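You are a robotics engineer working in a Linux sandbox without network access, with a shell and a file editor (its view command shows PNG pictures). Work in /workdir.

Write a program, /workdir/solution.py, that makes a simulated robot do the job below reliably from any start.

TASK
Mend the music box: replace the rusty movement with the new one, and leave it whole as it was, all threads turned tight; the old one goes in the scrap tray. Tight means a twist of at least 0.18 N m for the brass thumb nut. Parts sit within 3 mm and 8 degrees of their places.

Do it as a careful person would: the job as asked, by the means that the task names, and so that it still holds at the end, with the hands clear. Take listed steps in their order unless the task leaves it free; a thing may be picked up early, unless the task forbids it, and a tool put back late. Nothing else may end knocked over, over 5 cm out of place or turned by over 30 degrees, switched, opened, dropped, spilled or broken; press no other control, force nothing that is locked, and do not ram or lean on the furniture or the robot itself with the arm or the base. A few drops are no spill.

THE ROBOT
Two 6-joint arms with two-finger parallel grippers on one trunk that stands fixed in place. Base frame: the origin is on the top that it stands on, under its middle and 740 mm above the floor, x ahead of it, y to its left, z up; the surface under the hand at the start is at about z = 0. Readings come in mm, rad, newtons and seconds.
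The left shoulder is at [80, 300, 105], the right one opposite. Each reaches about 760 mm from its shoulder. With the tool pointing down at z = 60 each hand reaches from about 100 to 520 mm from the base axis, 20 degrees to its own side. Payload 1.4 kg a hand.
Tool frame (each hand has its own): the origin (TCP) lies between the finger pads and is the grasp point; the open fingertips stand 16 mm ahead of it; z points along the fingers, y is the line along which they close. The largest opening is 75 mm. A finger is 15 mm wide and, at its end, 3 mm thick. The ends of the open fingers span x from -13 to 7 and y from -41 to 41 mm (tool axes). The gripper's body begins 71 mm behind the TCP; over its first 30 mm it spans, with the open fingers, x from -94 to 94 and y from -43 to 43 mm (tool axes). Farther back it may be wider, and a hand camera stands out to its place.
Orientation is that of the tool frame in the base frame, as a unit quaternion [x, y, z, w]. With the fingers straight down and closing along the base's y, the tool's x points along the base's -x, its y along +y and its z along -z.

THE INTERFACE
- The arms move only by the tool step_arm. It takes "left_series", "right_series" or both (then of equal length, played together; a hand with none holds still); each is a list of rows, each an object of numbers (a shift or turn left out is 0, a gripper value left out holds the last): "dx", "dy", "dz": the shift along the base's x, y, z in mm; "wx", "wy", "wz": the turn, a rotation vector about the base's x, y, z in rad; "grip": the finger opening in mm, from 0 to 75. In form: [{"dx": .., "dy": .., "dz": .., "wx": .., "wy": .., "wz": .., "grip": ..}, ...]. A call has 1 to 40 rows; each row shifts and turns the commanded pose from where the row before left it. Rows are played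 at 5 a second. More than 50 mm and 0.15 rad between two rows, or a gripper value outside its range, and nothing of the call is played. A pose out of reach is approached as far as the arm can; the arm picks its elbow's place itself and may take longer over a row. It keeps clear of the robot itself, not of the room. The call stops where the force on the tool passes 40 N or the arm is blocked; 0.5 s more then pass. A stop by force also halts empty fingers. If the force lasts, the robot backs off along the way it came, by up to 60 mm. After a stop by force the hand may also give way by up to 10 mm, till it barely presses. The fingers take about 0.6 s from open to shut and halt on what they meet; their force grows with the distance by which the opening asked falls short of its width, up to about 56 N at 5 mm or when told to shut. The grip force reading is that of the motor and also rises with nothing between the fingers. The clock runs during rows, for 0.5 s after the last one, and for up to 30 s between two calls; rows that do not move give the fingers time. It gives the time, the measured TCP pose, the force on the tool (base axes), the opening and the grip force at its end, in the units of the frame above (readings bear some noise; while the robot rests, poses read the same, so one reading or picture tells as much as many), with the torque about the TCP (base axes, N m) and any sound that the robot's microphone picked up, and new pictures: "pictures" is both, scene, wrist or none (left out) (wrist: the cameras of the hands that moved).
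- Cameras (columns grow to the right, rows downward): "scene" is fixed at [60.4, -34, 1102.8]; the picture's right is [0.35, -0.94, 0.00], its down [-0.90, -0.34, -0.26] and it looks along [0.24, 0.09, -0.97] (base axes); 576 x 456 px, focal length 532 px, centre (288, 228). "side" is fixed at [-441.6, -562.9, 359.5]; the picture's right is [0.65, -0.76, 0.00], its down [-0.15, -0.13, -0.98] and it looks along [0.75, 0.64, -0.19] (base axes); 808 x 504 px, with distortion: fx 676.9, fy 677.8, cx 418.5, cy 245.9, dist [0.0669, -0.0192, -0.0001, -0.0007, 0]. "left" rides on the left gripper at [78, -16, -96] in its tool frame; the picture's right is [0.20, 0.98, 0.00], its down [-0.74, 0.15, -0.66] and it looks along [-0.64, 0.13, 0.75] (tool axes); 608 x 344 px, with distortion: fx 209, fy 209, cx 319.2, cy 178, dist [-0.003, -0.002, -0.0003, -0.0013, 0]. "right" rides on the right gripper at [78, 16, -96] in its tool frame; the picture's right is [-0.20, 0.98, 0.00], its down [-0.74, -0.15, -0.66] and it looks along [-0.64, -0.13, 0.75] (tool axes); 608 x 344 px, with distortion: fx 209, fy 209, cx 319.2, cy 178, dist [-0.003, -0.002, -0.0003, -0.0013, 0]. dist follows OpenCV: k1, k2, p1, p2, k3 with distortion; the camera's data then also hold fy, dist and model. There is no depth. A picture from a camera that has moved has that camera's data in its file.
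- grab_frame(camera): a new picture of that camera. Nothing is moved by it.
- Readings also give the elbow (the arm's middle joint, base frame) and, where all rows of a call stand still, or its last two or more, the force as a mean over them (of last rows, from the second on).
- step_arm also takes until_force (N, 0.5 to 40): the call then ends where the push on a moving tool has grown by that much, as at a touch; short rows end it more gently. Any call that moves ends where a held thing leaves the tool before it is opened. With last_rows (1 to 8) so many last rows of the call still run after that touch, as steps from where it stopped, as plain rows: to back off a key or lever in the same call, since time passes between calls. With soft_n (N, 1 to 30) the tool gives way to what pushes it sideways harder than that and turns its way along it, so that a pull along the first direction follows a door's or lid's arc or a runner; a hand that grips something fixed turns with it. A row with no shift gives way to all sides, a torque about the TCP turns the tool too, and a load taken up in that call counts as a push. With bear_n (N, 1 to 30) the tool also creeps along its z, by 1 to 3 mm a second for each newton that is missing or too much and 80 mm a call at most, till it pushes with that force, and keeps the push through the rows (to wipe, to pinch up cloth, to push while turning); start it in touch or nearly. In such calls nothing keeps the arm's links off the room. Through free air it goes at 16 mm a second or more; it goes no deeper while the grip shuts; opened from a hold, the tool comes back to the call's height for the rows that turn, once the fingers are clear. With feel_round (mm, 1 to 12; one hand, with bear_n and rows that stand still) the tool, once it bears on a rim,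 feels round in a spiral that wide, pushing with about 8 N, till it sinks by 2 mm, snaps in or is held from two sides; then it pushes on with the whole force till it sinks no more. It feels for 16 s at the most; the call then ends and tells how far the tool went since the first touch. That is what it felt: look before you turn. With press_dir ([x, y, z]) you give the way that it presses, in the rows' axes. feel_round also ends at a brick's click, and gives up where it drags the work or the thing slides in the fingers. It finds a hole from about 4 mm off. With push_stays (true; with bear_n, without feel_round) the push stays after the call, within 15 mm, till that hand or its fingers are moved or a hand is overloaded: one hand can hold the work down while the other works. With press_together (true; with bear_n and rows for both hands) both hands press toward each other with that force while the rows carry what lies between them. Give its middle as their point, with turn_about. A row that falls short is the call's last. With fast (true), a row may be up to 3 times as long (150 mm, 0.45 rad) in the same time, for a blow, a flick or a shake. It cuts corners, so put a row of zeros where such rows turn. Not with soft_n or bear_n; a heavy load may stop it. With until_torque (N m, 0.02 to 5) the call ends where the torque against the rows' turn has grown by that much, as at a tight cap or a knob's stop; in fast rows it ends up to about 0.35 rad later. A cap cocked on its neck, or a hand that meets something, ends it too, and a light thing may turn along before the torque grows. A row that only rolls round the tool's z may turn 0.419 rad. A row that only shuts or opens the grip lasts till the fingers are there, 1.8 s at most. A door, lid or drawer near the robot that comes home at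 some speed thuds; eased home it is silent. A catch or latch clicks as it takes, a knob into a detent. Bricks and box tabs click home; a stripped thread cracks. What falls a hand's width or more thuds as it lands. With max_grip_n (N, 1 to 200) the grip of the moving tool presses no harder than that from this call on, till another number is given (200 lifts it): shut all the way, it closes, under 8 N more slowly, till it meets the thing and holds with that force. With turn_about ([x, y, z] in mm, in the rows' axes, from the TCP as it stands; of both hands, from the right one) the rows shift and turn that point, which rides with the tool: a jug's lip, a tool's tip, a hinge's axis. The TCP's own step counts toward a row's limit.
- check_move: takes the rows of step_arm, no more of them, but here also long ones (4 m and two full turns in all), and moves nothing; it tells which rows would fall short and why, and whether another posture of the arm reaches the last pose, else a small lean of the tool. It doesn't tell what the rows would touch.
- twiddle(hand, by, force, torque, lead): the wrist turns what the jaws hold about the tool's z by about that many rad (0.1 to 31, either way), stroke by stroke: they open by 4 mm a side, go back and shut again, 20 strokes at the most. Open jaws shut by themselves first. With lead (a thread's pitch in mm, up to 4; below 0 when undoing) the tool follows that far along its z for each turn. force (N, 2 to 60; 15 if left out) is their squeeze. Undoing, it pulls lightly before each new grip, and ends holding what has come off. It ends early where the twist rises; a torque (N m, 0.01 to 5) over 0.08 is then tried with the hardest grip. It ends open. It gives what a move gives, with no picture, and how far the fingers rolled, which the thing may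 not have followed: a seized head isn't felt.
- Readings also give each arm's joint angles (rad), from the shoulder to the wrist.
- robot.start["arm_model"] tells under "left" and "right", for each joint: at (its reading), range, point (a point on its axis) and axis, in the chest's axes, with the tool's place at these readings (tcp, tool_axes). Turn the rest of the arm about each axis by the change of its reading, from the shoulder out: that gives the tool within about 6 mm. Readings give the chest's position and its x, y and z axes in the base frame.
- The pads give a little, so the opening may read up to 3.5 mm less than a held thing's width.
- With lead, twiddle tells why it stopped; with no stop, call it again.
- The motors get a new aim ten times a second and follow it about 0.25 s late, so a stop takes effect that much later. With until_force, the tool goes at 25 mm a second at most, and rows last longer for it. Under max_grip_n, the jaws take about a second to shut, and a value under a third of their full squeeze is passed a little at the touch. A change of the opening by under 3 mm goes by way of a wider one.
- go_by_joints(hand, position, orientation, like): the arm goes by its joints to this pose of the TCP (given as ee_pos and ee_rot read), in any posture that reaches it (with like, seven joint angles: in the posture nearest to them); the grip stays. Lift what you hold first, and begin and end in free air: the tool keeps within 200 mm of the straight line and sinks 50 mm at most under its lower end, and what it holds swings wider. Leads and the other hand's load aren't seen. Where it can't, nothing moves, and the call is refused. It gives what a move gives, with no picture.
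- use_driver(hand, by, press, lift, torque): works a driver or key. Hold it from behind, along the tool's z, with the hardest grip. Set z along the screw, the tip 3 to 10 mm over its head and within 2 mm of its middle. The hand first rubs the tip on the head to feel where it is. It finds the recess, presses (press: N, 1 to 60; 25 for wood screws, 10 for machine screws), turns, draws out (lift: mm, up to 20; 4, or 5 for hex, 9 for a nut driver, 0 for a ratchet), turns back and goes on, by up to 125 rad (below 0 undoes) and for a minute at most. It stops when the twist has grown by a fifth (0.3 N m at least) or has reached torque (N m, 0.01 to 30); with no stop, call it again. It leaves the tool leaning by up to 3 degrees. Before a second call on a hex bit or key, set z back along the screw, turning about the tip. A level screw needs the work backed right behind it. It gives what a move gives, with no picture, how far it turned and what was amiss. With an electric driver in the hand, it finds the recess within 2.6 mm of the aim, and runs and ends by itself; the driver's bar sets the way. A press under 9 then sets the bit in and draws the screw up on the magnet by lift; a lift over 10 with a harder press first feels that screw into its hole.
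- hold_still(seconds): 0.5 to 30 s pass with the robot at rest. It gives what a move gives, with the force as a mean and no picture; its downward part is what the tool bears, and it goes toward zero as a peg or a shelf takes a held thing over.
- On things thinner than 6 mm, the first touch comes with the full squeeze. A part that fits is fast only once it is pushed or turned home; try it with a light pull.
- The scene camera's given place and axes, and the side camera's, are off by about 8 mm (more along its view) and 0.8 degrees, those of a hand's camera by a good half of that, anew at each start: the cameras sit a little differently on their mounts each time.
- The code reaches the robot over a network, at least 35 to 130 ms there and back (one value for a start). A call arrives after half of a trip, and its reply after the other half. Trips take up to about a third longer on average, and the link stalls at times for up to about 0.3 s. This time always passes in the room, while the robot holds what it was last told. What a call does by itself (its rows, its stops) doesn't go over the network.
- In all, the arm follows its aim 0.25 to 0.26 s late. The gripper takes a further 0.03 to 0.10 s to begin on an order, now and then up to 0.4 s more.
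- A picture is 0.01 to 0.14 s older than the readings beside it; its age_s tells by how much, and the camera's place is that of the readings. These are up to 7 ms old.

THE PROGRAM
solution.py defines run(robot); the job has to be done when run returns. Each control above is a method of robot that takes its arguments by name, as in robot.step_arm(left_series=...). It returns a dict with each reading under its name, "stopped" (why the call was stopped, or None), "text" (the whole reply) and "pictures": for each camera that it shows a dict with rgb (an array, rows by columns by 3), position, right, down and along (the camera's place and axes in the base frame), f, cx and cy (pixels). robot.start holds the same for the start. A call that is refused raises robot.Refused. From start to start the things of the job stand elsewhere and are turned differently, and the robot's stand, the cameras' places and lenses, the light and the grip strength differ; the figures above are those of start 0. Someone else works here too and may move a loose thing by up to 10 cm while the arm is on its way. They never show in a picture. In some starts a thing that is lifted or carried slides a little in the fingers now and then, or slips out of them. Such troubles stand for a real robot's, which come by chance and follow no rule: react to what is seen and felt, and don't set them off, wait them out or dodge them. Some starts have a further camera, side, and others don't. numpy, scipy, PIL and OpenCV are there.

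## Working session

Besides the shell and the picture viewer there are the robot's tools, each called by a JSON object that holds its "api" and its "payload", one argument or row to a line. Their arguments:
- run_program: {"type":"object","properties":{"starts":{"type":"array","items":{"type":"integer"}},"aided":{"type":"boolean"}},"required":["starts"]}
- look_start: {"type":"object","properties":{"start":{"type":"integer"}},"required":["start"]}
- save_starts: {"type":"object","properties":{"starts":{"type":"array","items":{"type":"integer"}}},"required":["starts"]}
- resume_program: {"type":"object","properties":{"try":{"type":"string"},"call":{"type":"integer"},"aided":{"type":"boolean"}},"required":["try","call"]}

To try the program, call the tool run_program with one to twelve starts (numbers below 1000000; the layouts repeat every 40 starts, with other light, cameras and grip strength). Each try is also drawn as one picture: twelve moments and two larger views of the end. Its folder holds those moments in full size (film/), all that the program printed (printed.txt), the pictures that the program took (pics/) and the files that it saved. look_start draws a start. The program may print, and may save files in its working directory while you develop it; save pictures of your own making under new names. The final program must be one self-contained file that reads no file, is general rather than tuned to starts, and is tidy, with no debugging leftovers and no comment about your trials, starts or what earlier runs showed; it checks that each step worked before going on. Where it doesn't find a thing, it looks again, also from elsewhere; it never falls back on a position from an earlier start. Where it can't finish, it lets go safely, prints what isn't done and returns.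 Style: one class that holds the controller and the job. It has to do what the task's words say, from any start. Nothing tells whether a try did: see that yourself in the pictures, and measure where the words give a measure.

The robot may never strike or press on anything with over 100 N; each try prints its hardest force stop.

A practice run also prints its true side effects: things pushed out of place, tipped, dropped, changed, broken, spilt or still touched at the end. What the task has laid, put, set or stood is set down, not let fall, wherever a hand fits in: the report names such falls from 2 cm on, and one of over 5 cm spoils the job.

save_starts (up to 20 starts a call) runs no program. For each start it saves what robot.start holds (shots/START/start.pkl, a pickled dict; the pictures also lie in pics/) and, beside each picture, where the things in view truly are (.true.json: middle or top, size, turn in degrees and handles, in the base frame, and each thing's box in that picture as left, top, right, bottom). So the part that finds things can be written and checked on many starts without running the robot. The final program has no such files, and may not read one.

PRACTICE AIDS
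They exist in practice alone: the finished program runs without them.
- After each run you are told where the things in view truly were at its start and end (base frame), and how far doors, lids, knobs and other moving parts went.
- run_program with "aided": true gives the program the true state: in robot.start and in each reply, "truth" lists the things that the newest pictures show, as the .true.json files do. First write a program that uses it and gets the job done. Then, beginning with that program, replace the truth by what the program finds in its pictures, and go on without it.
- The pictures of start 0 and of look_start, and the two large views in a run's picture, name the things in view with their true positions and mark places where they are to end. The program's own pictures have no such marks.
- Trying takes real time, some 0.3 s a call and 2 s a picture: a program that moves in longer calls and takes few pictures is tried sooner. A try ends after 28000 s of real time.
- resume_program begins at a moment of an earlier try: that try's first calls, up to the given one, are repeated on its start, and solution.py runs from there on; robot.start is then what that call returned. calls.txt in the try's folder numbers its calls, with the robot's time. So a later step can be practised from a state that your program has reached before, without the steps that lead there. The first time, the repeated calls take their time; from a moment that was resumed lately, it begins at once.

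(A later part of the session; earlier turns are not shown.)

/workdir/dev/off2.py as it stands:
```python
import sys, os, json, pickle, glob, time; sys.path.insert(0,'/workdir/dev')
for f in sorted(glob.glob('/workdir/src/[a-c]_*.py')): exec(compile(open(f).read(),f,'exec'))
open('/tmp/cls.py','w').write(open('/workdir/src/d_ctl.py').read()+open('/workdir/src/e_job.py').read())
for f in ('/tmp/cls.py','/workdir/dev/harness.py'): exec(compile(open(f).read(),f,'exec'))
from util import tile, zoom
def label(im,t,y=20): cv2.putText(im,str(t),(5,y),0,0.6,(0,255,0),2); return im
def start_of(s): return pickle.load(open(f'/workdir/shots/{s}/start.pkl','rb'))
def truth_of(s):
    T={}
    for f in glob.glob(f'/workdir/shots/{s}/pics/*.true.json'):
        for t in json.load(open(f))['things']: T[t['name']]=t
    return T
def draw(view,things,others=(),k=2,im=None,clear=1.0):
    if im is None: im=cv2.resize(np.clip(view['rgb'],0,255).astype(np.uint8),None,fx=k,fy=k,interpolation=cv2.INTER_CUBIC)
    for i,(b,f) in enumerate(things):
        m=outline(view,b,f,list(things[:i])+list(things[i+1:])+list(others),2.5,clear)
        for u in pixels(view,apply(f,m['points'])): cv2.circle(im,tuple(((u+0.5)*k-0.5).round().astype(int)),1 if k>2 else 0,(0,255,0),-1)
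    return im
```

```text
    s.robot.watch=True; Mender.travel(s,h,goal,grip,lean); s.robot.watch=False
                        ~~~~~~~~~~~~~^^^^^^^^^^^^^^^^^^^^
  File "/tmp/cls.py", line 381, in travel
    self.play(hand, up + up[-1:] + across + across[-1:] * bool(down) + down, grip=grip, rest=1, free=True)
    ~~~~~~~~~^^^^^^^^^^^^^^^^^^^^^^^^^^^^^^^^^^^^^^^^^^^^^^^^^^^^^^^^^^^^^^^^^^^^^^^^^^^^^^^^^^^^^^^^^^^^^
  File "/workdir/dev/dry.py", line 23, in play
    def play(s,h,path,grip=None,rest=0,free=False,**k): return Mender.play(s,h,path,grip,rest,False,**k)
                                                               ~~~~~~~~~~~^^^^^^^^^^^^^^^^^^^^^^^^^^^^^^
  File "/tmp/cls.py", line 262, in play
    reply = self.take(self.robot.step_arm(**{hand + "_series": rows[n:n + 40]}, **options))
                      ~~~~~~~~~~~~~~~~~~~^^^^^^^^^^^^^^^^^^^^^^^^^^^^^^^^^^^^^^^^^^^^^^^^^
  File "/workdir/dev/dry.py", line 11, in step_arm
    s.q[h]=joints_for(s.arms[h],s.cmd[h],s.q[h]); path.append(s.q[h]); assert slack(s.arms[h],s.q[h])>-0.01
                                                                              ^^^^^
NameError: name 'slack' is not defined. Did you mean: 'block'?
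4 FAIL find the things NameError("name 'slack' is not defined")
4 t0 cpu0 (99,) 
Traceback (most recent call last):
  File "/workdir/dev/dry.py", line 56, in <module>
    for r.label,step in m.steps(): step()
                                   ~~~~^^
  File "/workdir/dev/dry.py", line 50, in prepare
    for h in HANDS: s.park(h); s.drag[h]*=0
                    ~~~~~~^^^
  File "/tmp/cls.py", line 385, in park
    self.travel(hand, pointing(arm["foot"] + toward(0.9 * arm["side"]) * 200 + UP * 150, 0.9 * arm["side"]), lean=0.3)
    ~~~~~~~~~~~^^^^^^^^^^^^^^^^^^^^^^^^^^^^^^^^^^^^^^^^^^^^^^^^^^^^^^^^^^^^^^^^^^^^^^^^^^^^^^^^^^^^^^^^^^^^^^^^^^^^^^^
  File "/workdir/dev/dry.py", line 29, in travel
    s.robot.watch=True; Mender.travel(s,h,goal,grip,lean); s.robot.watch=False
                        ~~~~~~~~~~~~~^^^^^^^^^^^^^^^^^^^^
  File "/tmp/cls.py", line 381, in travel
    self.play(hand, up + up[-1:] + across + across[-1:] * bool(down) + down, grip=grip, rest=1, free=True)
    ~~~~~~~~~^^^^^^^^^^^^^^^^^^^^^^^^^^^^^^^^^^^^^^^^^^^^^^^^^^^^^^^^^^^^^^^^^^^^^^^^^^^^^^^^^^^^^^^^^^^^^
  File "/workdir/dev/dry.py", line 23, in play
    def play(s,h,path,grip=None,rest=0,free=False,**k): return Mender.play(s,h,path,grip,rest,False,**k)
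                                                               ~~~~~~~~~~~^^^^^^^^^^^^^^^^^^^^^^^^^^^^^^
  File "/tmp/cls.py", line 262, in play
    reply = self.take(self.robot.step_arm(**{hand + "_series": rows[n:n + 40]}, **options))
                      ~~~~~~~~~~~~~~~~~~~^^^^^^^^^^^^^^^^^^^^^^^^^^^^^^^^^^^^^^^^^^^^^^^^^
  File "/workdir/dev/dry.py", line 11, in step_arm
    s.q[h]=joints_for(s.arms[h],s.cmd[h],s.q[h]); path.append(s.q[h]); assert slack(s.arms[h],s.q[h])>-0.01
                                                                              ^^^^^
NameError: name 'slack' is not defined. Did you mean: 'block'?
5 FAIL find the things NameError("name 'slack' is not defined")
5 t0 cpu0 (99,) 
Traceback (most recent call last):
  File "/workdir/dev/dry.py", line 56, in <module>
    for r.label,step in m.steps(): step()
                                   ~~~~^^
  File "/workdir/dev/dry.py", line 50, in prepare
    for h in HANDS: s.park(h); s.drag[h]*=0
                    ~~~~~~^^^
  File "/tmp/cls.py", line 385, in park
    self.travel(hand, pointing(arm["foot"] + toward(0.9 * arm["side"]) * 200 + UP * 150, 0.9 * arm["side"]), lean=0.3)
    ~~~~~~~~~~~^^^^^^^^^^^^^^^^^^^^^^^^^^^^^^^^^^^^^^^^^^^^^^^^^^^^^^^^^^^^^^^^^^^^^^^^^^^^^^^^^^^^^^^^^^^^^^^^^^^^^^^
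  File "/workdir/dev/dry.py", line 29, in travel
    s.robot.watch=True; Mender.travel(s,h,goal,grip,lean); s.robot.watch=False
                        ~~~~~~~~~~~~~^^^^^^^^^^^^^^^^^^^^
  File "/tmp/cls.py", line 381, in travel
    self.play(hand, up + up[-1:] + across + across[-1:] * bool(down) + down, grip=grip, rest=1, free=True)
    ~~~~~~~~~^^^^^^^^^^^^^^^^^^^^^^^^^^^^^^^^^^^^^^^^^^^^^^^^^^^^^^^^^^^^^^^^^^^^^^^^^^^^^^^^^^^^^^^^^^^^^
  File "/workdir/dev/dry.py", line 23, in play
    def play(s,h,path,grip=None,rest=0,free=False,**k): return Mender.play(s,h,path,grip,rest,False,**k)
                                                               ~~~~~~~~~~~^^^^^^^^^^^^^^^^^^^^^^^^^^^^^^
  File "/tmp/cls.py", line 262, in play
    reply = self.take(self.robot.step_arm(**{hand + "_series": rows[n:n + 40]}, **options))
                      ~~~~~~~~~~~~~~~~~~~^^^^^^^^^^^^^^^^^^^^^^^^^^^^^^^^^^^^^^^^^^^^^^^^^
  File "/workdir/dev/dry.py", line 11, in step_arm
    s.q[h]=joints_for(s.arms[h],s.cmd[h],s.q[h]); path.append(s.q[h]); assert slack(s.arms[h],s.q[h])>-0.01
                                                                              ^^^^^
NameError: name 'slack' is not defined. Did you mean: 'block'?
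9 FAIL find the things NameError("name 'slack' is not defined")
9 t0 cpu0 (99,) 
Traceback (most recent call last):
  File "/workdir/dev/dry.py", line 56, in <module>
    for r.label,step in m.steps(): step()
                                   ~~~~^^
  File "/workdir/dev/dry.py", line 50, in prepare
    for h in HANDS: s.park(h); s.drag[h]*=0
                    ~~~~~~^^^
  File "/tmp/cls.py", line 385, in park
    self.travel(hand, pointing(arm["foot"] + toward(0.9 * arm["side"]) * 200 + UP * 150, 0.9 * arm["side"]), lean=0.3)
    ~~~~~~~~~~~^^^^^^^^^^^^^^^^^^^^^^^^^^^^^^^^^^^^^^^^^^^^^^^^^^^^^^^^^^^^^^^^^^^^^^^^^^^^^^^^^^^^^^^^^^^^^^^^^^^^^^^
  File "/workdir/dev/dry.py", line 29, in travel
    s.robot.watch=True; Mender.travel(s,h,goal,grip,lean); s.robot.watch=False
                        ~~~~~~~~~~~~~^^^^^^^^^^^^^^^^^^^^
  File "/tmp/cls.py", line 381, in travel
    self.play(hand, up + up[-1:] + across + across[-1:] * bool(down) + down, grip=grip, rest=1, free=True)
    ~~~~~~~~~^^^^^^^^^^^^^^^^^^^^^^^^^^^^^^^^^^^^^^^^^^^^^^^^^^^^^^^^^^^^^^^^^^^^^^^^^^^^^^^^^^^^^^^^^^^^^
  File "/workdir/dev/dry.py", line 23, in play
    def play(s,h,path,grip=None,rest=0,free=False,**k): return Mender.play(s,h,path,grip,rest,False,**k)
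                                                               ~~~~~~~~~~~^^^^^^^^^^^^^^^^^^^^^^^^^^^^^^
  File "/tmp/cls.py", line 262, in play
    reply = self.take(self.robot.step_arm(**{hand + "_series": rows[n:n + 40]}, **options))
                      ~~~~~~~~~~~~~~~~~~~^^^^^^^^^^^^^^^^^^^^^^^^^^^^^^^^^^^^^^^^^^^^^^^^^
  File "/workdir/dev/dry.py", line 11, in step_arm
    s.q[h]=joints_for(s.arms[h],s.cmd[h],s.q[h]); path.append(s.q[h]); assert slack(s.arms[h],s.q[h])>-0.01
                                                                              ^^^^^
NameError: name 'slack' is not defined. Did you mean: 'block'?
12 FAIL find the things NameError("name 'slack' is not defined")
12 t0 cpu0 (99,) 
Traceback (most recent call last):
  File "/workdir/dev/dry.py", line 56, in <module>
    for r.label,step in m.steps(): step()
                                   ~~~~^^
  File "/workdir/dev/dry.py", line 50, in prepare
    for h in HANDS: s.park(h); s.drag[h]*=0
                    ~~~~~~^^^
  File "/tmp/cls.py", line 385, in park
    self.travel(hand, pointing(arm["foot"] + toward(0.9 * arm["side"]) * 200 + UP * 150, 0.9 * arm["side"]), lean=0.3)
    ~~~~~~~~~~~^^^^^^^^^^^^^^^^^^^^^^^^^^^^^^^^^^^^^^^^^^^^^^^^^^^^^^^^^^^^^^^^^^^^^^^^^^^^^^^^^^^^^^^^^^^^^^^^^^^^^^^
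  File "/workdir/dev/dry.py", line 29, in travel
    s.robot.watch=True; Mender.travel(s,h,goal,grip,lean); s.robot.watch=False
                        ~~~~~~~~~~~~~^^^^^^^^^^^^^^^^^^^^
  File "/tmp/cls.py", line 381, in travel
    self.play(hand, up + up[-1:] + across + across[-1:] * bool(down) + down, grip=grip, rest=1, free=True)
    ~~~~~~~~~^^^^^^^^^^^^^^^^^^^^^^^^^^^^^^^^^^^^^^^^^^^^^^^^^^^^^^^^^^^^^^^^^^^^^^^^^^^^^^^^^^^^^^^^^^^^^
  File "/workdir/dev/dry.py", line 23, in play
    def play(s,h,path,grip=None,rest=0,free=False,**k): return Mender.play(s,h,path,grip,rest,False,**k)
                                                               ~~~~~~~~~~~^^^^^^^^^^^^^^^^^^^^^^^^^^^^^^
  File "/tmp/cls.py", line 262, in play
    reply = self.take(self.robot.step_arm(**{hand + "_series": rows[n:n + 40]}, **options))
                      ~~~~~~~~~~~~~~~~~~~^^^^^^^^^^^^^^^^^^^^^^^^^^^^^^^^^^^^^^^^^^^^^^^^^
  File "/workdir/dev/dry.py", line 11, in step_arm
    s.q[h]=joints_for(s.arms[h],s.cmd[h],s.q[h]); path.append(s.q[h]); assert slack(s.arms[h],s.q[h])>-0.01
                                                                              ^^^^^
NameError: name 'slack' is not defined. Did you mean: 'block'?
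13 FAIL find the things NameError("name 'slack' is not defined")
13 t0 cpu0 (99,) 
Traceback (most recent call last):
  File "/workdir/dev/dry.py", line 56, in <module>
    for r.label,step in m.steps(): step()
                                   ~~~~^^
  File "/workdir/dev/dry.py", line 50, in prepare
    for h in HANDS: s.park(h); s.drag[h]*=0
                    ~~~~~~^^^
  File "/tmp/cls.py", line 385, in park
    self.travel(hand, pointing(arm["foot"] + toward(0.9 * arm["side"]) * 200 + UP * 150, 0.9 * arm["side"]), lean=0.3)
    ~~~~~~~~~~~^^^^^^^^^^^^^^^^^^^^^^^^^^^^^^^^^^^^^^^^^^^^^^^^^^^^^^^^^^^^^^^^^^^^^^^^^^^^^^^^^^^^^^^^^^^^^^^^^^^^^^^
  File "/workdir/dev/dry.py", line 29, in travel
    s.robot.watch=True; Mender.travel(s,h,goal,grip,lean); s.robot.watch=False
                        ~~~~~~~~~~~~~^^^^^^^^^^^^^^^^^^^^
  File "/tmp/cls.py", line 381, in travel
    self.play(hand, up + up[-1:] + across + across[-1:] * bool(down) + down, grip=grip, rest=1, free=True)
    ~~~~~~~~~^^^^^^^^^^^^^^^^^^^^^^^^^^^^^^^^^^^^^^^^^^^^^^^^^^^^^^^^^^^^^^^^^^^^^^^^^^^^^^^^^^^^^^^^^^^^^
  File "/workdir/dev/dry.py", line 23, in play
    def play(s,h,path,grip=None,rest=0,free=False,**k): return Mender.play(s,h,path,grip,rest,False,**k)
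                                                               ~~~~~~~~~~~^^^^^^^^^^^^^^^^^^^^^^^^^^^^^^
  File "/tmp/cls.py", line 262, in play
    reply = self.take(self.robot.step_arm(**{hand + "_series": rows[n:n + 40]}, **options))
                      ~~~~~~~~~~~~~~~~~~~^^^^^^^^^^^^^^^^^^^^^^^^^^^^^^^^^^^^^^^^^^^^^^^^^
  File "/workdir/dev/dry.py", line 11, in step_arm
    s.q[h]=joints_for(s.arms[h],s.cmd[h],s.q[h]); path.append(s.q[h]); assert slack(s.arms[h],s.q[h])>-0.01
                                                                              ^^^^^
NameError: name 'slack' is not defined. Did you mean: 'block'?
14 FAIL find the things NameError("name 'slack' is not defined")
14 t0 cpu0 (99,) 
Traceback (most recent call last):
  File "/workdir/dev/dry.py", line 56, in <module>
    for r.label,step in m.steps(): step()
                                   ~~~~^^
  File "/workdir/dev/dry.py", line 50, in prepare
    for h in HANDS: s.park(h); s.drag[h]*=0
                    ~~~~~~^^^
  File "/tmp/cls.py", line 385, in park
    self.travel(hand, pointing(arm["foot"] + toward(0.9 * arm["side"]) * 200 + UP * 150, 0.9 * arm["side"]), lean=0.3)
    ~~~~~~~~~~~^^^^^^^^^^^^^^^^^^^^^^^^^^^^^^^^^^^^^^^^^^^^^^^^^^^^^^^^^^^^^^^^^^^^^^^^^^^^^^^^^^^^^^^^^^^^^^^^^^^^^^^
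  File "/workdir/dev/dry.py", line 29, in travel
    s.robot.watch=True; Mender.travel(s,h,goal,grip,lean); s.robot.watch=False
                        ~~~~~~~~~~~~~^^^^^^^^^^^^^^^^^^^^
  File "/tmp/cls.py", line 381, in travel
    self.play(hand, up + up[-1:] + across + across[-1:] * bool(down) + down, grip=grip, rest=1, free=True)
    ~~~~~~~~~^^^^^^^^^^^^^^^^^^^^^^^^^^^^^^^^^^^^^^^^^^^^^^^^^^^^^^^^^^^^^^^^^^^^^^^^^^^^^^^^^^^^^^^^^^^^^
  File "/workdir/dev/dry.py", line 23, in play
    def play(s,h,path,grip=None,rest=0,free=False,**k): return Mender.play(s,h,path,grip,rest,False,**k)
                                                               ~~~~~~~~~~~^^^^^^^^^^^^^^^^^^^^^^^^^^^^^^
  File "/tmp/cls.py", line 262, in play
    reply = self.take(self.robot.step_arm(**{hand + "_series": rows[n:n + 40]}, **options))
                      ~~~~~~~~~~~~~~~~~~~^^^^^^^^^^^^^^^^^^^^^^^^^^^^^^^^^^^^^^^^^^^^^^^^^
  File "/workdir/dev/dry.py", line 11, in step_arm
    s.q[h]=joints_for(s.arms[h],s.cmd[h],s.q[h]); path.append(s.q[h]); assert slack(s.arms[h],s.q[h])>-0.01
                                                                              ^^^^^
NameError: name 'slack' is not defined. Did you mean: 'block'?
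17 FAIL find the things NameError("name 'slack' is not defined")
17 t0 cpu0 (99,) 
Traceback (most recent call last):
  File "/workdir/dev/dry.py", line 56, in <module>
    for r.label,step in m.steps(): step()
                                   ~~~~^^
  File "/workdir/dev/dry.py", line 50, in prepare
    for h in HANDS: s.park(h); s.drag[h]*=0
                    ~~~~~~^^^
  File "/tmp/cls.py", line 385, in park
    self.travel(hand, pointing(arm["foot"] + toward(0.9 * arm["side"]) * 200 + UP * 150, 0.9 * arm["side"]), lean=0.3)
    ~~~~~~~~~~~^^^^^^^^^^^^^^^^^^^^^^^^^^^^^^^^^^^^^^^^^^^^^^^^^^^^^^^^^^^^^^^^^^^^^^^^^^^^^^^^^^^^^^^^^^^^^^^^^^^^^^^
  File "/workdir/dev/dry.py", line 29, in travel
    s.robot.watch=True; Mender.travel(s,h,goal,grip,lean); s.robot.watch=False
                        ~~~~~~~~~~~~~^^^^^^^^^^^^^^^^^^^^
  File "/tmp/cls.py", line 381, in travel
    self.play(hand, up + up[-1:] + across + across[-1:] * bool(down) + down, grip=grip, rest=1, free=True)
    ~~~~~~~~~^^^^^^^^^^^^^^^^^^^^^^^^^^^^^^^^^^^^^^^^^^^^^^^^^^^^^^^^^^^^^^^^^^^^^^^^^^^^^^^^^^^^^^^^^^^^^
  File "/workdir/dev/dry.py", line 23, in play
    def play(s,h,path,grip=None,rest=0,free=False,**k): return Mender.play(s,h,path,grip,rest,False,**k)
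                                                               ~~~~~~~~~~~^^^^^^^^^^^^^^^^^^^^^^^^^^^^^^
  File "/tmp/cls.py", line 262, in play
    reply = self.take(self.robot.step_arm(**{hand + "_series": rows[n:n + 40]}, **options))
                      ~~~~~~~~~~~~~~~~~~~^^^^^^^^^^^^^^^^^^^^^^^^^^^^^^^^^^^^^^^^^^^^^^^^^
  File "/workdir/dev/dry.py", line 11, in step_arm
    s.q[h]=joints_for(s.arms[h],s.cmd[h],s.q[h]); path.append(s.q[h]); assert slack(s.arms[h],s.q[h])>-0.01
                                                                              ^^^^^
NameError: name 'slack' is not defined. Did you mean: 'block'?
28 FAIL find the things NameError("name 'slack' is not defined")
28 t0 cpu0 (99,) 
```

```bash
cd /workdir; ls; wc -l src/*.py dev/*.py dev/*.sh; cat dev/dry.py
```

```text
__pycache__
alltruth.txt
dev
pics
runs
shots
solution.py
src
start0
v
   230 src/a_geo.py
   210 src/b_see.py
   183 src/c_model.py
   393 src/d_ctl.py
   522 src/e_job.py
    79 dev/base.py
   273 dev/ctl.py
    58 dev/dry.py
    50 dev/ex1.py
    29 dev/ex10.py
    73 dev/ex2.py
    16 dev/ex3.py
    10 dev/ex4.py
    20 dev/ex5.py
    23 dev/ex6.py
     7 dev/ex7.py
    12 dev/ex8.py
    11 dev/ex9.py
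    32 dev/exlib.py
    70 dev/geo.py
    63 dev/harness.py
    17 dev/inhand.py
    19 dev/merits.py
   138 dev/model.py
    24 dev/off.py
    18 dev/off2.py
    11 dev/show.py
     8 dev/sub.py
    23 dev/util.py
   247 dev/vis.py
    50 dev/wrap.py
     3 dev/build.sh
     3 dev/sum.sh
     4 dev/tr.sh
  2929 total
exec(open('/workdir/dev/off2.py').read())
class Fake:
    Refused=KeyError
    def __init__(s,st):
        s.start=st; s.now={k:v for k,v in st.items() if k not in('pictures','arm_model')}; s.arms={h:arm_of(st,h) for h in HANDS}
        s.q={h:np.array(st[h+'_joint angles'])[JOINTS] for h in HANDS}; s.cmd={h:pose(st[h+'_ee_pos'],Rotation.from_quat(st[h+'_ee_rot']).as_matrix()) for h in HANDS}; s.log=[]; s.worst=(99,)
    def step_arm(s,**k):
        h='left' if 'left_series' in k else 'right'; path=[]
        for r in k[h+'_series']:
            c=s.cmd[h]; s.cmd[h]=pose(c[:3,3]+[r.get(a,0) for a in('dx','dy','dz')],turn([r.get(a,0) for a in('wx','wy','wz')])@c[:3,:3])
            s.q[h]=joints_for(s.arms[h],s.cmd[h],s.q[h]); path.append(s.q[h]); assert slack(s.arms[h],s.q[h])>-0.01
            if 'grip' in r: s.now[h+'_grip_width']=r['grip']
        m=s.m
        if s.watch:
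            room=m.room(h,path,s.now[h+'_grip_width'])
            if room<s.worst[0]: s.worst=(int(room),s.label,[k for k in m.frames if k in SHAPES and m.root(k)!=h and gap(apply(np.array([forward(m.arms[h],j+m.offset(h))[0] for j in path]),hand_points(s.now[h+'_grip_width'])),[m.thing(k)])<room+1])
        f=s.cmd[h]; q=np.zeros(7); q[JOINTS]=s.q[h]
        s.now=dict(s.now,**{h+'_ee_pos':f[:3,3],h+'_ee_rot':Rotation.from_matrix(f[:3,:3]).as_quat(),h+'_joint angles':q,'stopped':None,'text':'','t':s.now['t']+0.6+0.2*len(path),h+'_wrist_torque':[0,0,0.5]})
        return s.now
    def check_move(s,**k): return {}
class Dry(Mender):
    def look(s,h,*n): return {k:1.0 for k in SHAPES}
    def play(s,h,path,grip=None,rest=0,free=False,**k): return Mender.play(s,h,path,grip,rest,False,**k)
    def confirm(s,h,n): return True
    def calibrate(s,h):
        ok=[s.peek(h,s.at('board')[:3,3],sw,b,170) for sw,b in((0,130),(0.9,60),(-0.9,40))]; assert all(ok),ok; s.calibrated.add(h); s.state[SLOT[h]]=OFF
    def grip(s,h,n,f=None): s.robot.now[h+'_grip_width']=GRIPS[kind(n)][3]; s.robot.now[h+'_grip_force']=20; s.now=s.robot.now; s.robot.log.append(h[0].upper()) if s.robot.log[-1:]!=[h[0].upper()] else 0
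    def travel(s,h,goal,grip=None,lean=0.0):
        s.robot.watch=True; Mender.travel(s,h,goal,grip,lean); s.robot.watch=False
    def release(s,h,n,p):
        Mender.release(s,h,n,p)
        if p: s.frames[n][2,3]=s.seat(n)[1][2,3]+THREAD*(kind(n)=='nut')
        else: s.robot.log.append('%s(%d,%d)'%(n.split()[0][:3],*s.at(n)[:2,3]))
    def inspect(s,*a): pass
    def search(s,n): raise KeyboardInterrupt('search '+n)
    def know(s,n,b,f,sp):
        if b is None: s.frames[n]=f
    def tighten(s,n):
        h,lo,hi=s.come_to(n,1); s.roll(h,n,hi,lo); s.frames[n]=s.seat(n)[1]; s.slide(h,raised(s.at(h),22)); s.robot.log.append('%s%.1f'%(h[0],hi-lo))
    def choose(s,n,gb):
        h,g=Mender.choose(s,n,gb); r=radius(s.arms[h],(s.at(n)@g)[:3,3]); l=np.pi-tilt(s.at(n)@g)
        if n=='new movement' and (r<190 or l>0.2): s.robot.log.append('[r%d l%.1f]'%(r,l))
        return h,g
    def prepare(s):
        T=s.T; P=lambda t,dy=0,z=0: upright(t['centre'][:2]+[z],np.radians(t['yaw']+dy))
        s.enter('board',None,P(T['music box case'],90),[0]*6); s.enter('case','board',CASE,[0]*6)
        for p in SEATS:
            if p!='new movement': s.enter(p,*s.seat(p),[0]*6)
        for n,t,dy in(('tray','scrap tray',0),('mat','blue parts mat',0),('leaflet','leaflet',90),('new movement','new movement',0)): s.enter(n,None,P(T[t],dy,T[t]['foot_top_z'][0]),[0]*6)
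        for h in HANDS: s.park(h); s.drag[h]*=0
OFF=np.array(eval(os.environ.get('OFF','[0]*6')),float)
for n in map(int,sys.argv[1:]):
    t0=time.time(); r=Fake(start_of(n)); m=r.m=Dry(r); m.T=truth_of(n); r.watch=False
    for h in HANDS: m.drag[h]*=0
    try:
        for r.label,step in m.steps(): step()
    except BaseException as e: print(n,'FAIL',r.label,repr(e)); traceback.print_exc() if not isinstance(e,(RuntimeError,KeyboardInterrupt)) else 0
    print(n,'t%d cpu%d'%(r.now['t'],time.time()-t0),r.worst,' '.join(r.log),flush=True)
```

```bash
cd /workdir; cat src/a_geo.py src/b_see.py
```

```text
import functools

import cv2
import numpy as np
from scipy.spatial.transform import Rotation

# ---------------------------------------------------------------- poses

UP = np.array([0.0, 0.0, 1.0])


def turn(vector):
    return cv2.Rodrigues(np.asarray(vector, float))[0]


def turn_of(matrix):
    return Rotation.from_matrix(matrix[:3, :3]).as_rotvec()


def pose(place=(0, 0, 0), axes=None):
    out = np.eye(4)
    out[:3, 3] = place
    if axes is not None:
        out[:3, :3] = axes
    return out


def upright(place, yaw=0.0):
    return pose(place, turn(UP * yaw))


def pointing(place, yaw, lean=0.0):
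    """A tool pose with the fingers down and the camera looking along the yaw; lean tips the fingers that way."""
    return pose(place, turn(UP * yaw) @ turn([0, np.pi - lean, 0]))


def raised(frame, by):
    return pose(UP * by) @ frame


def nudge(steps):
    """The poses for steps, each a shift and a rotation vector."""
    steps = np.array(steps, float)
    out = np.tile(np.eye(4), steps.shape[:-1] + (1, 1))
    out[..., :3, 3], out[..., :3, :3] = steps[..., :3], Rotation.from_rotvec(steps[..., 3:]).as_matrix()
    return out


def step_of(move):
    return np.r_[move[:3, 3], turn_of(move)]


def inv(frame):
    return pose(-frame[:3, :3].T @ frame[:3, 3], frame[:3, :3].T)


def carried(frame):
    """Maps a small step of a parent to the step of what rides on it at this pose."""
    back = inv(frame)
    return np.block([[back[:3, :3], np.cross(back[:3, 3], back[:3, :3].T).T], [np.zeros((3, 3)), back[:3, :3]]])


def spread_of(sizes, frame=np.eye(4)):
    """The covariance for what rides at this pose on a parent that is unsure by these sizes."""
    return carried(frame) @ np.diag(np.square(sizes)) @ carried(frame).T


def apply(frame, points):
    return np.asarray(points, float) @ np.swapaxes(frame[..., :3, :3], -1, -2) + (
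        frame[:, None, :3, 3] if frame.ndim == 3 else frame[:3, 3])


def unit(vectors):
    return vectors / (np.linalg.norm(vectors, axis=-1, keepdims=True) + 1e-9)


def wrap(angle):
    return (angle + np.pi) % (2 * np.pi) - np.pi


def heading(frame):
    return np.arctan2(frame[1, 0], frame[0, 0])


def tilt(frame):
    return np.arccos(np.clip(frame[2, 2], -1, 1))


def toward(yaw):
    return np.array([np.cos(yaw), np.sin(yaw), 0.0])


def grid(*axes):
    return np.stack(np.meshgrid(*axes, indexing="ij"), -1).reshape(-1, len(axes)).astype(float)


# ---------------------------------------------------------------- shapes

PAINTS = dict(table=(118, 120, 126), board=(185, 160, 118), fence=(45, 88, 64), case=(72, 34, 30),
              cover=(230, 212, 168), brass=(195, 155, 52), pink=(195, 130, 148), finger=(34, 34, 34),
              tray=(190, 55, 50), mat=(120, 160, 195), dark=(55, 55, 60), screw=(215, 215, 215),
              rust=(105, 58, 38), rail=(165, 152, 110), paper=(205, 195, 175), metal=(150, 150, 150),
              plate=(150, 150, 150), mask=(0, 0, 0))
PLAIN = ("fence", "case", "finger", "dark", "pink", "rail", "tray", "paper", "mat", "rust", "plate")
OTHER_LIGHT = dict(PAINTS, pink=(120, 78, 92), **dict.fromkeys(("brass", "metal", "plate", "screw", "cover"), (250, 250, 245)))
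PAINT = {name: index for index, name in enumerate(PAINTS)}
BARE = (PAINT["metal"], PAINT["plate"])


def tint(rgb):
    """Log brightness and two log colour ratios, so that a colour cast drops out of differences."""
    mix = np.array([[0.2, 1, 0.5], [0.2, -1, 0.5], [0.2, 0, -1]], np.float32)
    return np.log(np.asarray(rgb, np.float32) + 20) @ mix


TINTS = tint([list(PAINTS.values()), list(OTHER_LIGHT.values())])


def block(x0, x1, y0, y1, z0, z1, paint):
    ring = [(x0, y0), (x1, y0), (x1, y1), (x0, y1)]
    return np.array([(x, y, z0) for x, y in ring], float), np.array([(x, y, z1) for x, y in ring], float), paint


def turned(r0, r1, z0, z1, paint, x=0.0, y=0.0, sides=24):
    angles = np.arange(sides) * 2 * np.pi / sides
    ring = np.c_[np.cos(angles), np.sin(angles), np.zeros(sides)] * (1 + 3.3 / sides ** 2)
    return ring * r0 + (x, y, z0), ring * r1 + (x, y, z1), paint


def moved(frame, solid):
    return apply(frame, solid[0]), apply(frame, solid[1]), solid[2]


def shape(solids, rings=()):
    """Faces and edges of a union of convex solids, each given as two rings of corners and a paint.
    Further rings, each a radius and a height, are lines that show in the top of the last solid."""
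    normals, offsets, first, paints, patches, ends, sides, sharp = [], [], [], [], [], [], [], []
    for lower, upper, paint in solids:
        n, base = len(lower), len(paints)
        after = np.roll(np.arange(n), -1)
        normal = unit(np.vstack([np.cross(upper[after] - lower, upper - lower[after]),
                                 np.cross(lower[1] - lower[0], lower[2] - lower[1]),
                                 np.cross(upper[1] - upper[0], upper[2] - upper[1])]))
        centres = np.vstack([(lower + upper + lower[after] + upper[after]) / 4, lower[0], upper[0]])
        normal *= np.sign(((centres - (lower + upper).mean(0) / 2) * normal).sum(1))[:, None]
        first.append(base)
        normals.append(normal)
        offsets.append((normal * centres).sum(1))
        paints += [PAINT[paint]] * (n + 2)
        walls = base + np.arange(n)
        own = list(walls if n == 4 else [base] * n) + [base + n, base + n + 1]
        patches += [1000 + PAINT[paint]] * (n + 2) if paint in PLAIN else own
        ends += [np.stack([lower, lower[after]], 1), np.stack([upper, upper[after]], 1),
                 np.stack([lower[after], upper[after]], 1)]
        sides += [np.c_[walls, [base + n] * n], np.c_[walls, [base + n + 1] * n], np.c_[walls, walls[after]]]
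        sharp += [True] * (2 * n) + [n == 4] * n
    solid_edges = len(sharp)
    for size, height in rings:
        ring = turned(size, size, height, height, "")[0]
        ends.append(np.stack([ring, np.roll(ring, -1, 0)], 1))
        sides.append(np.full((len(ring), 2), len(paints) - 1))
        sharp += [True] * len(ring)
    corners = [np.vstack(solid[:2]) for solid in solids]
    return dict(normals=np.vstack(normals), offsets=np.concatenate(offsets), first=np.array(first),
                paints=np.array(paints), patches=np.array(patches), ends=np.vstack(ends), sides=np.vstack(sides),
                sharp=np.array(sharp), drawn=np.arange(len(sharp)) >= solid_edges,
                corners=corners, low=np.vstack(corners).min(0), high=np.vstack(corners).max(0))


def cast(things, rays):
    """Depth, paint and patch of what rays from the camera meet first; things are (shape, pose in the camera)."""
    depth = np.full(len(rays), np.inf)
    paint = np.full(len(rays), PAINT["table"])
    patch = np.full(len(rays), -1)
    for number, (body, frame) in enumerate(things):
        eye, local = inv(frame)[:3, 3], rays @ frame[:3, :3] + 1e-12
        bounds = (np.array([body["low"], body["high"]])[:, None] - eye) / local
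        tried = np.flatnonzero(bounds.min(0).max(1) < bounds.max(0).min(1))
        slope = (local[tried] @ body["normals"].T).astype(np.float32) + 1e-12
        reach = (body["offsets"] - body["normals"] @ eye).astype(np.float32) / slope
        enter = np.where(slope < 0, reach, -np.inf)
        near = np.maximum.reduceat(enter, body["first"], axis=1)
        far = np.minimum.reduceat(np.where(slope > 0, reach, np.inf), body["first"], axis=1)
        near = np.where((near < far) & (near > 0), near, np.inf).min(1)
        first = near < depth[tried]
        hit, face = tried[first], (enter[first] == near[first, None]).argmax(1)
        depth[hit], paint[hit], patch[hit] = near[first], body["paints"][face], body["patches"][face] + 10000 * number
    return depth, paint, patch


def gap(points, things):
    """About the least distance from points to things, which are (shape, pose); 50 at most."""
    least, points = 50.0, points.reshape(-1, 3)
    for body, frame in things:
        local = apply(inv(frame), points)
        local = local[((local > body["low"] - max(least, 0)) & (local < body["high"] + max(least, 0))).all(1)]
        if len(local):
            outside = local @ body["normals"].T - body["offsets"]
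            least = min(least, np.maximum.reduceat(outside, body["first"], axis=1).min())
    return least


def relief(things, centre, size=300):
    """A function that gives the height of these things at points near a centre."""
    back, cells = inv(pose(centre + UP * 5e4, np.diag([1.0, -1, -1]))), grid(*2 * [np.arange(-size, size, 2)])
    depth = cast([(body, back @ frame) for body, frame in things], np.c_[cells * (1, -1) / 5e4, np.ones(len(cells))])[0]
    heights = cv2.dilate(np.maximum(5e4 - depth, 0).reshape(size, size), np.ones((2, 2)))

    def height(points):
        index = np.clip((points[..., :2] - centre[:2] + size + 2) / 2, 0, size - 1).astype(int)
        return heights[index[..., 0], index[..., 1]]

    return height


def let_fall(points, frames, height):
    """Where a thing of these points comes to rest below each of these alike poses, in groups that are alike again."""
    middle, own = points.mean(0), turn(UP * heading(frames[0]))
    places, axes, each = apply(frames, [middle]), frames[:, :3, :3], np.arange(len(frames))
    if height(apply(frames, points)).max() > 0:
        for size in (0.35, 0.35, 0.17, 0.08, 0.04):
            tips = nudge(grid([0], [0], [0], [0, -size, size], [0, -size, size], [0]))[:, None, :3, :3]
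            tried = own @ tips @ own.T @ axes
            offsets = (points - middle) @ np.swapaxes(tried, -1, -2)
            level = (height(places + offsets) - offsets[..., 2]).max(-1)
            axes, places[:, 0, 2] = tried[level.argmin(0), each], level.min(0)
    frames = frames.copy()
    frames[:, :3, :3], frames[:, :3, 3] = axes, places[:, 0] - axes @ middle
    groups = np.unique(np.round(np.c_[axes[:, 2] * 3, places[:, 0, 2] / 15]), axis=0, return_inverse=True)[1].ravel()
    return [frames[groups == group] for group in range(groups.max() + 1)]


# ---------------------------------------------------------------- finding shapes in pictures

def view_of(picture):
    """A picture made ready for measuring: free of distortion, with its camera's pose as read."""
    lens = np.array([[picture["f"], 0, picture["cx"]], [0, picture.get("fy", picture["f"]), picture["cy"]], [0, 0, 1]])
    rgb = np.asarray(picture["rgb"], np.float32)
    if "dist" in picture:
        maps = cv2.initUndistortRectifyMap(lens, np.asarray(picture["dist"]), None, lens, rgb.shape[1::-1], cv2.CV_32F)
        rgb = np.clip(cv2.remap(rgb, *maps, cv2.INTER_CUBIC, borderMode=cv2.BORDER_REPLICATE), 0, 255)
    rgb = cv2.GaussianBlur(rgb, (0, 0), 0.6)
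    axes = Rotation.from_matrix(np.array([picture["right"], picture["down"], picture["along"]]).T).as_matrix()
    return dict(rgb=rgb, tint=tint(rgb), focal=np.diag(lens)[:2], centre=lens[:2, 2], blurred={},
                frame=pose(picture["position"], axes))


def pixels(view, points):
    return points[..., :2] / np.maximum(points[..., 2:], 1.0) * view["focal"] + view["centre"]


def rays(view, uv):
    flat = (np.asarray(uv, float) - view["centre"]) / view["focal"]
    return np.concatenate([flat, np.ones_like(flat[..., :1])], -1)


def inside(view, uv, rim=4):
    return ((uv > rim) & (uv < np.array(view["rgb"].shape[1::-1]) - 1 - rim)).all(-1)


def sample(image, uv):
    return cv2.remap(image, uv.astype(np.float32), None, cv2.INTER_LINEAR, borderMode=cv2.BORDER_REPLICATE)


def uncovered(view, things):
    """A mask of the pixels that none of these things takes up."""
    mask = np.ones(view["rgb"].shape[:2], np.float32)
    for body, frame in things:
        for corners in body["corners"]:
            seen = apply(frame, corners)
            if seen[:, 2].min() > 1:
                cv2.fillConvexPoly(mask, cv2.convexHull(np.clip(pixels(view, seen), -9e3, 9e3).astype(np.int32)), 0)
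    return cv2.erode(mask, np.ones((5, 5)), borderValue=0)


def contrast(one, other):
    """The change of colour from one paint to another, in plain light and in glare or shade; bare metal may show any."""
    change = TINTS[:, other] - TINTS[:, one]
    change[0, np.isin(one, BARE) | np.isin(other, BARE)] = 0
    return change


def outline(view, body, frame, others=(), spacing=3.0, clear=2.0, rim=4):
    """Points on the edges of a shape that should show cleanly, with the change of colour expected across each."""
    eye = inv(frame)[:3, 3]
    facing = (body["normals"] @ eye > body["offsets"])[body["sides"]]
    edges = np.flatnonzero((facing[:, 0] != facing[:, 1]) | (facing.all(1) & body["sharp"]))
    span = pixels(view, apply(frame, body["ends"][edges]))
    lengths = np.minimum(np.linalg.norm(span[:, 1] - span[:, 0], axis=1) / spacing, 120)
    reached = np.r_[0, np.cumsum(lengths)]
    at = np.arange(0.5, reached[-1])
    index = np.searchsorted(reached, at) - 1
    ends = body["ends"][edges[index]]
    along = ends[:, 1] - ends[:, 0]
    points = ends[:, 0] + along * ((at - reached[index]) / lengths[index])[:, None]
    seen = apply(frame, points)
    uv = pixels(view, seen)
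    normal = unit(pixels(view, apply(frame, points + unit(along) * 0.1)) - uv)[:, ::-1] * (1, -1)
    things, drawn = [(body, frame)] + list(others), body["drawn"][edges[index]]
    keep = np.flatnonzero(inside(view, uv, rim) & (seen[:, 2] > 20))
    keep = keep[cast(things, rays(view, uv[keep]))[0] > seen[keep, 2] - 0.5 - 8 * drawn[keep]]
    beside = uv[keep, None] + normal[keep, None] * np.array([-clear, -0.2, 0.2, clear])[:, None]
    _, paint, patch = (a.reshape(-1, 4) for a in cast(things, rays(view, beside.reshape(-1, 2))))
    clean = (patch[:, 0] == patch[:, 1]) & (patch[:, 2] == patch[:, 3]) & (patch[:, 1] != patch[:, 2])
    clean = (clean | drawn[keep]) & (paint != PAINT["mask"]).all(1)
    keep = keep[clean]
    return dict(points=points[keep], normal=normal[keep], change=contrast(paint[clean, 1], paint[clean, 2]))


def filled(view, body, frame, spacing, others=()):
    """An outline for searching, with points over the shape's faces and how their colour differs from the table's."""
    marks = outline(view, body, frame, others, spacing, 1.0, -200)
    span = np.clip(pixels(view, apply(frame, np.vstack(body["corners"]))), -200, 900)
    lines = rays(view, grid(*[np.linspace(low, high, 12)[1:-1] for low, high in zip(span.min(0), span.max(0))]))
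    depth, paint, _ = cast([(body, frame)], lines)
    hit = np.isfinite(depth)
    return dict(marks, area=apply(inv(frame), lines[hit] * depth[hit, None]), colour=contrast([PAINT["table"]], paint[hit]))


def utmost(change):
    """The mean likeness that a perfect match can be counted on to reach."""
    return np.where(np.linalg.norm(change[0], axis=-1) > 0.05, 1.0, 0.6).mean()


def likeness(steps, change):
    """From 0 to 1: how well colour steps (.., points, 3) agree with the expected ones; none expected suits any."""
    size = np.linalg.norm(change, axis=-1)
    total = np.einsum("...i,...i", steps, steps)
    best = 0.5 * np.tanh(np.sqrt(total) / 0.2) * (size[0] <= 0.05)
    for way, length in zip(unit(change), size):
        along = np.einsum("...i,...i", steps, way)
        signed = (along - 0.4 * np.sqrt(np.maximum(total - along ** 2, 0))) / (0.1 + 0.3 * length)
        best = np.maximum(best, np.tanh(signed) * (length > 0.05))
    return best


def scores(view, marks, frames, blur, mask=None):
    """The mean likeness of an outline at each of many poses."""
    if blur not in view["blurred"]:
        view["blurred"][blur] = cv2.GaussianBlur(view["tint"], (0, 0), blur)
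    image, uv = view["blurred"][blur], pixels(view, apply(frames, marks["points"]))
    reach = marks["normal"] * (blur + 0.5)
    edges = likeness(sample(image, uv + reach) - sample(image, uv - reach), marks["change"])
    if mask is None:
        return (edges * inside(view, uv, 2)).mean(1)
    within = pixels(view, apply(frames, marks["area"]))
    faces = likeness(sample(image, within) - view["ground"], marks["colour"])
    return np.sqrt((edges * sample(mask, uv)).mean(1) * (faces * sample(mask, within)).mean(1)
                   / (utmost(marks["change"]) * utmost(marks["colour"])))


def align(view, marks, frame, cov, mask=None, tries=1500):
    """The pose within this covariance at which an outline suits the picture best, and its score."""
    chance, root, best = np.random.default_rng(0), np.linalg.cholesky(cov + 1e-10 * np.eye(6)), frame[None]
    spread = pixels(view, apply(frame @ nudge(root.T), marks["points"])) - pixels(view, apply(frame, marks["points"]))
    for scale in (1.4, 0.45, 0.15):
        blur = int(np.clip(np.sqrt((spread ** 2).sum((0, 2)).mean()) * scale / 4, 1, 3))
        frames = np.resize(best, (tries, 4, 4)) @ nudge(chance.standard_normal((tries, 6)) @ root.T * scale)
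        score = scores(view, marks, frames, blur, mask)
        best = frames[np.argsort(-score)[:20]]
    return best[0], score.max()


def hunt(view, camera, body, stands, centre, reach, mask, others, fall=None, seeds=()):
    """The likeliest pose of a thing near a centre, and its score. It stands on the table, or as fall lets it down."""
    size = np.linalg.norm((body["high"] - body["low"])[:2])
    back, found = inv(camera), [(np.inf, inv(camera) @ seed) for seed in seeds]
    around = pixels(view, apply(back, centre + grid(*2 * [np.arange(-300, 301, 20)], [0])))[None]
    view["ground"] = np.median(sample(view["tint"], around)[sample(uncovered(view, others), around) > 0.5], axis=0)
    pixel = max(np.linalg.norm(apply(back, centre)), 150) / view["focal"][0]
    blur = int(np.clip(size / pixel / 20, 1, 4))
    step, spacing = (0.5 + blur) * pixel, max(size / pixel / 14, 2)
    counts = np.ceil(np.array(reach) / (30 * pixel))
    shifts = nudge(grid(*[np.arange(-half, half, step) for half in reach / counts], *4 * [[0]]))
    for x, y in grid(*[np.arange(1 - n, n, 2) / n for n in counts]) * reach:
        place = pose(centre + np.array([x, y, 0]))
        if inside(view, pixels(view, (back @ place)[:3, 3]), -30):
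            for stand in stands:
                for frames in fall(place @ shifts @ stand) if fall else [place @ shifts @ stand]:
                    typical = frames[np.linalg.norm(frames - frames.mean(0), axis=(1, 2)).argmin()]
                    marks = filled(view, body, back @ typical, spacing, others[2:] if fall else ())
                    if min(len(marks["points"]), len(marks["area"])) > 7:
                        score = scores(view, marks, back @ frames, blur, mask)
                        found.append((score.max(), back @ frames[score.argmax()]))
    best = 0.0, None
    for _, frame in sorted(found, key=lambda entry: -entry[0])[:24 + len(seeds)]:
        marks, level = filled(view, body, frame, spacing / 2, others), pose(axes=(camera @ frame)[:3, :3])
        if min(len(marks["points"]), len(marks["area"])) > 7:
            free = bool(fall) and (camera @ frame)[2, 3] > 1
            cov = spread_of([step, step, 2 * free, 4 / size * free, 4 / size * free, 0.12 * (len(stands) > 1)], level)
            frame, score = align(view, marks, frame, cov, mask, 200 + 400 * free)
            best = max(best, (score, camera @ frame), key=lambda entry: entry[0])
    return best


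def find_edges(view, marks, frame, reach):
    """For each point of an outline: where its edge lies in the picture, and how sure that is."""
    uv = pixels(view, apply(frame, marks["points"]))
    normal = marks["normal"]
    offsets = np.arange(-reach - 1.5, reach + 1.6, 0.5)
    line = uv[None] + offsets[:, None, None] * normal
    aside = normal[:, ::-1] * (1, -1)
    rgb = (sample(view["rgb"], line - aside) + sample(view["rgb"], line) + sample(view["rgb"], line + aside)) / 3
    tints = tint(rgb)
    like = likeness(tints[6:] - tints[:-6], marks["change"])
    slope = np.linalg.norm(rgb[2:] - rgb[:-2], axis=-1)
    before, middle, after = slope[1:-3], slope[2:-2], slope[3:-1]
    peak = (middle >= before) & (middle > after)
    merit = peak * like * np.sqrt(middle) * np.exp(-0.7 * (offsets[3:-3, None] / reach) ** 2)
    best = merit.argmax(0), np.arange(len(uv))
    fine = 0.25 * (before[best] - after[best]) / np.minimum(before[best] - 2 * middle[best] + after[best], -1e-6)
    weight = peak[best] * like[best] * np.tanh(middle[best] / 12)
    return uv + (offsets[3:-3][best[0]] + np.clip(fine, -0.5, 0.5))[:, None] * normal, weight


def evidence(view, marks, frame, edges, reach):
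    """What found edges tell of a small step of the shape: its information, its pull, and the fit's merit."""
    seen = apply(frame, marks["points"])
    miss = ((edges[0] - pixels(view, seen)) * marks["normal"]).sum(1)
    pull = marks["normal"] * view["focal"] / seen[:, 2:]
    pull = np.c_[pull, -(pull * seen[:, :2]).sum(1) / seen[:, 2]] @ frame[:3, :3]
    rows = np.c_[pull, np.cross(marks["points"], pull)]
    weight = edges[1] / (1 + (miss / (0.25 * reach + 0.3)) ** 2) ** 2
    information = rows.T @ (rows * weight[:, None])
    doubt = np.linalg.inv(np.eye(6) + information @ np.diag([0.15] * 3 + [0.002] * 3) ** 2)
    return doubt @ information, doubt @ rows.T @ (weight * miss), float(weight.mean() / utmost(marks["change"]))


def refine(view, body, others, guess, cov, frame, reaches=(3, 2)):
    """Fits a shape's edges from a rough pose, given a guess and its covariance: the pose and its evidence, or None."""
    for reach in reaches:
        marks = outline(view, body, frame, others)
        if len(marks["points"]) < 8:
            return None
        edges = find_edges(view, marks, frame, reach)
        for _ in range(3):
            information, pull, merit = evidence(view, marks, frame, edges, reach)
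            measured, off = frame, step_of(inv(guess) @ frame)
            frame = guess @ nudge(cov @ np.linalg.solve(np.eye(6) + information @ cov, pull + information @ off))
    return measured, information, pull, merit
```

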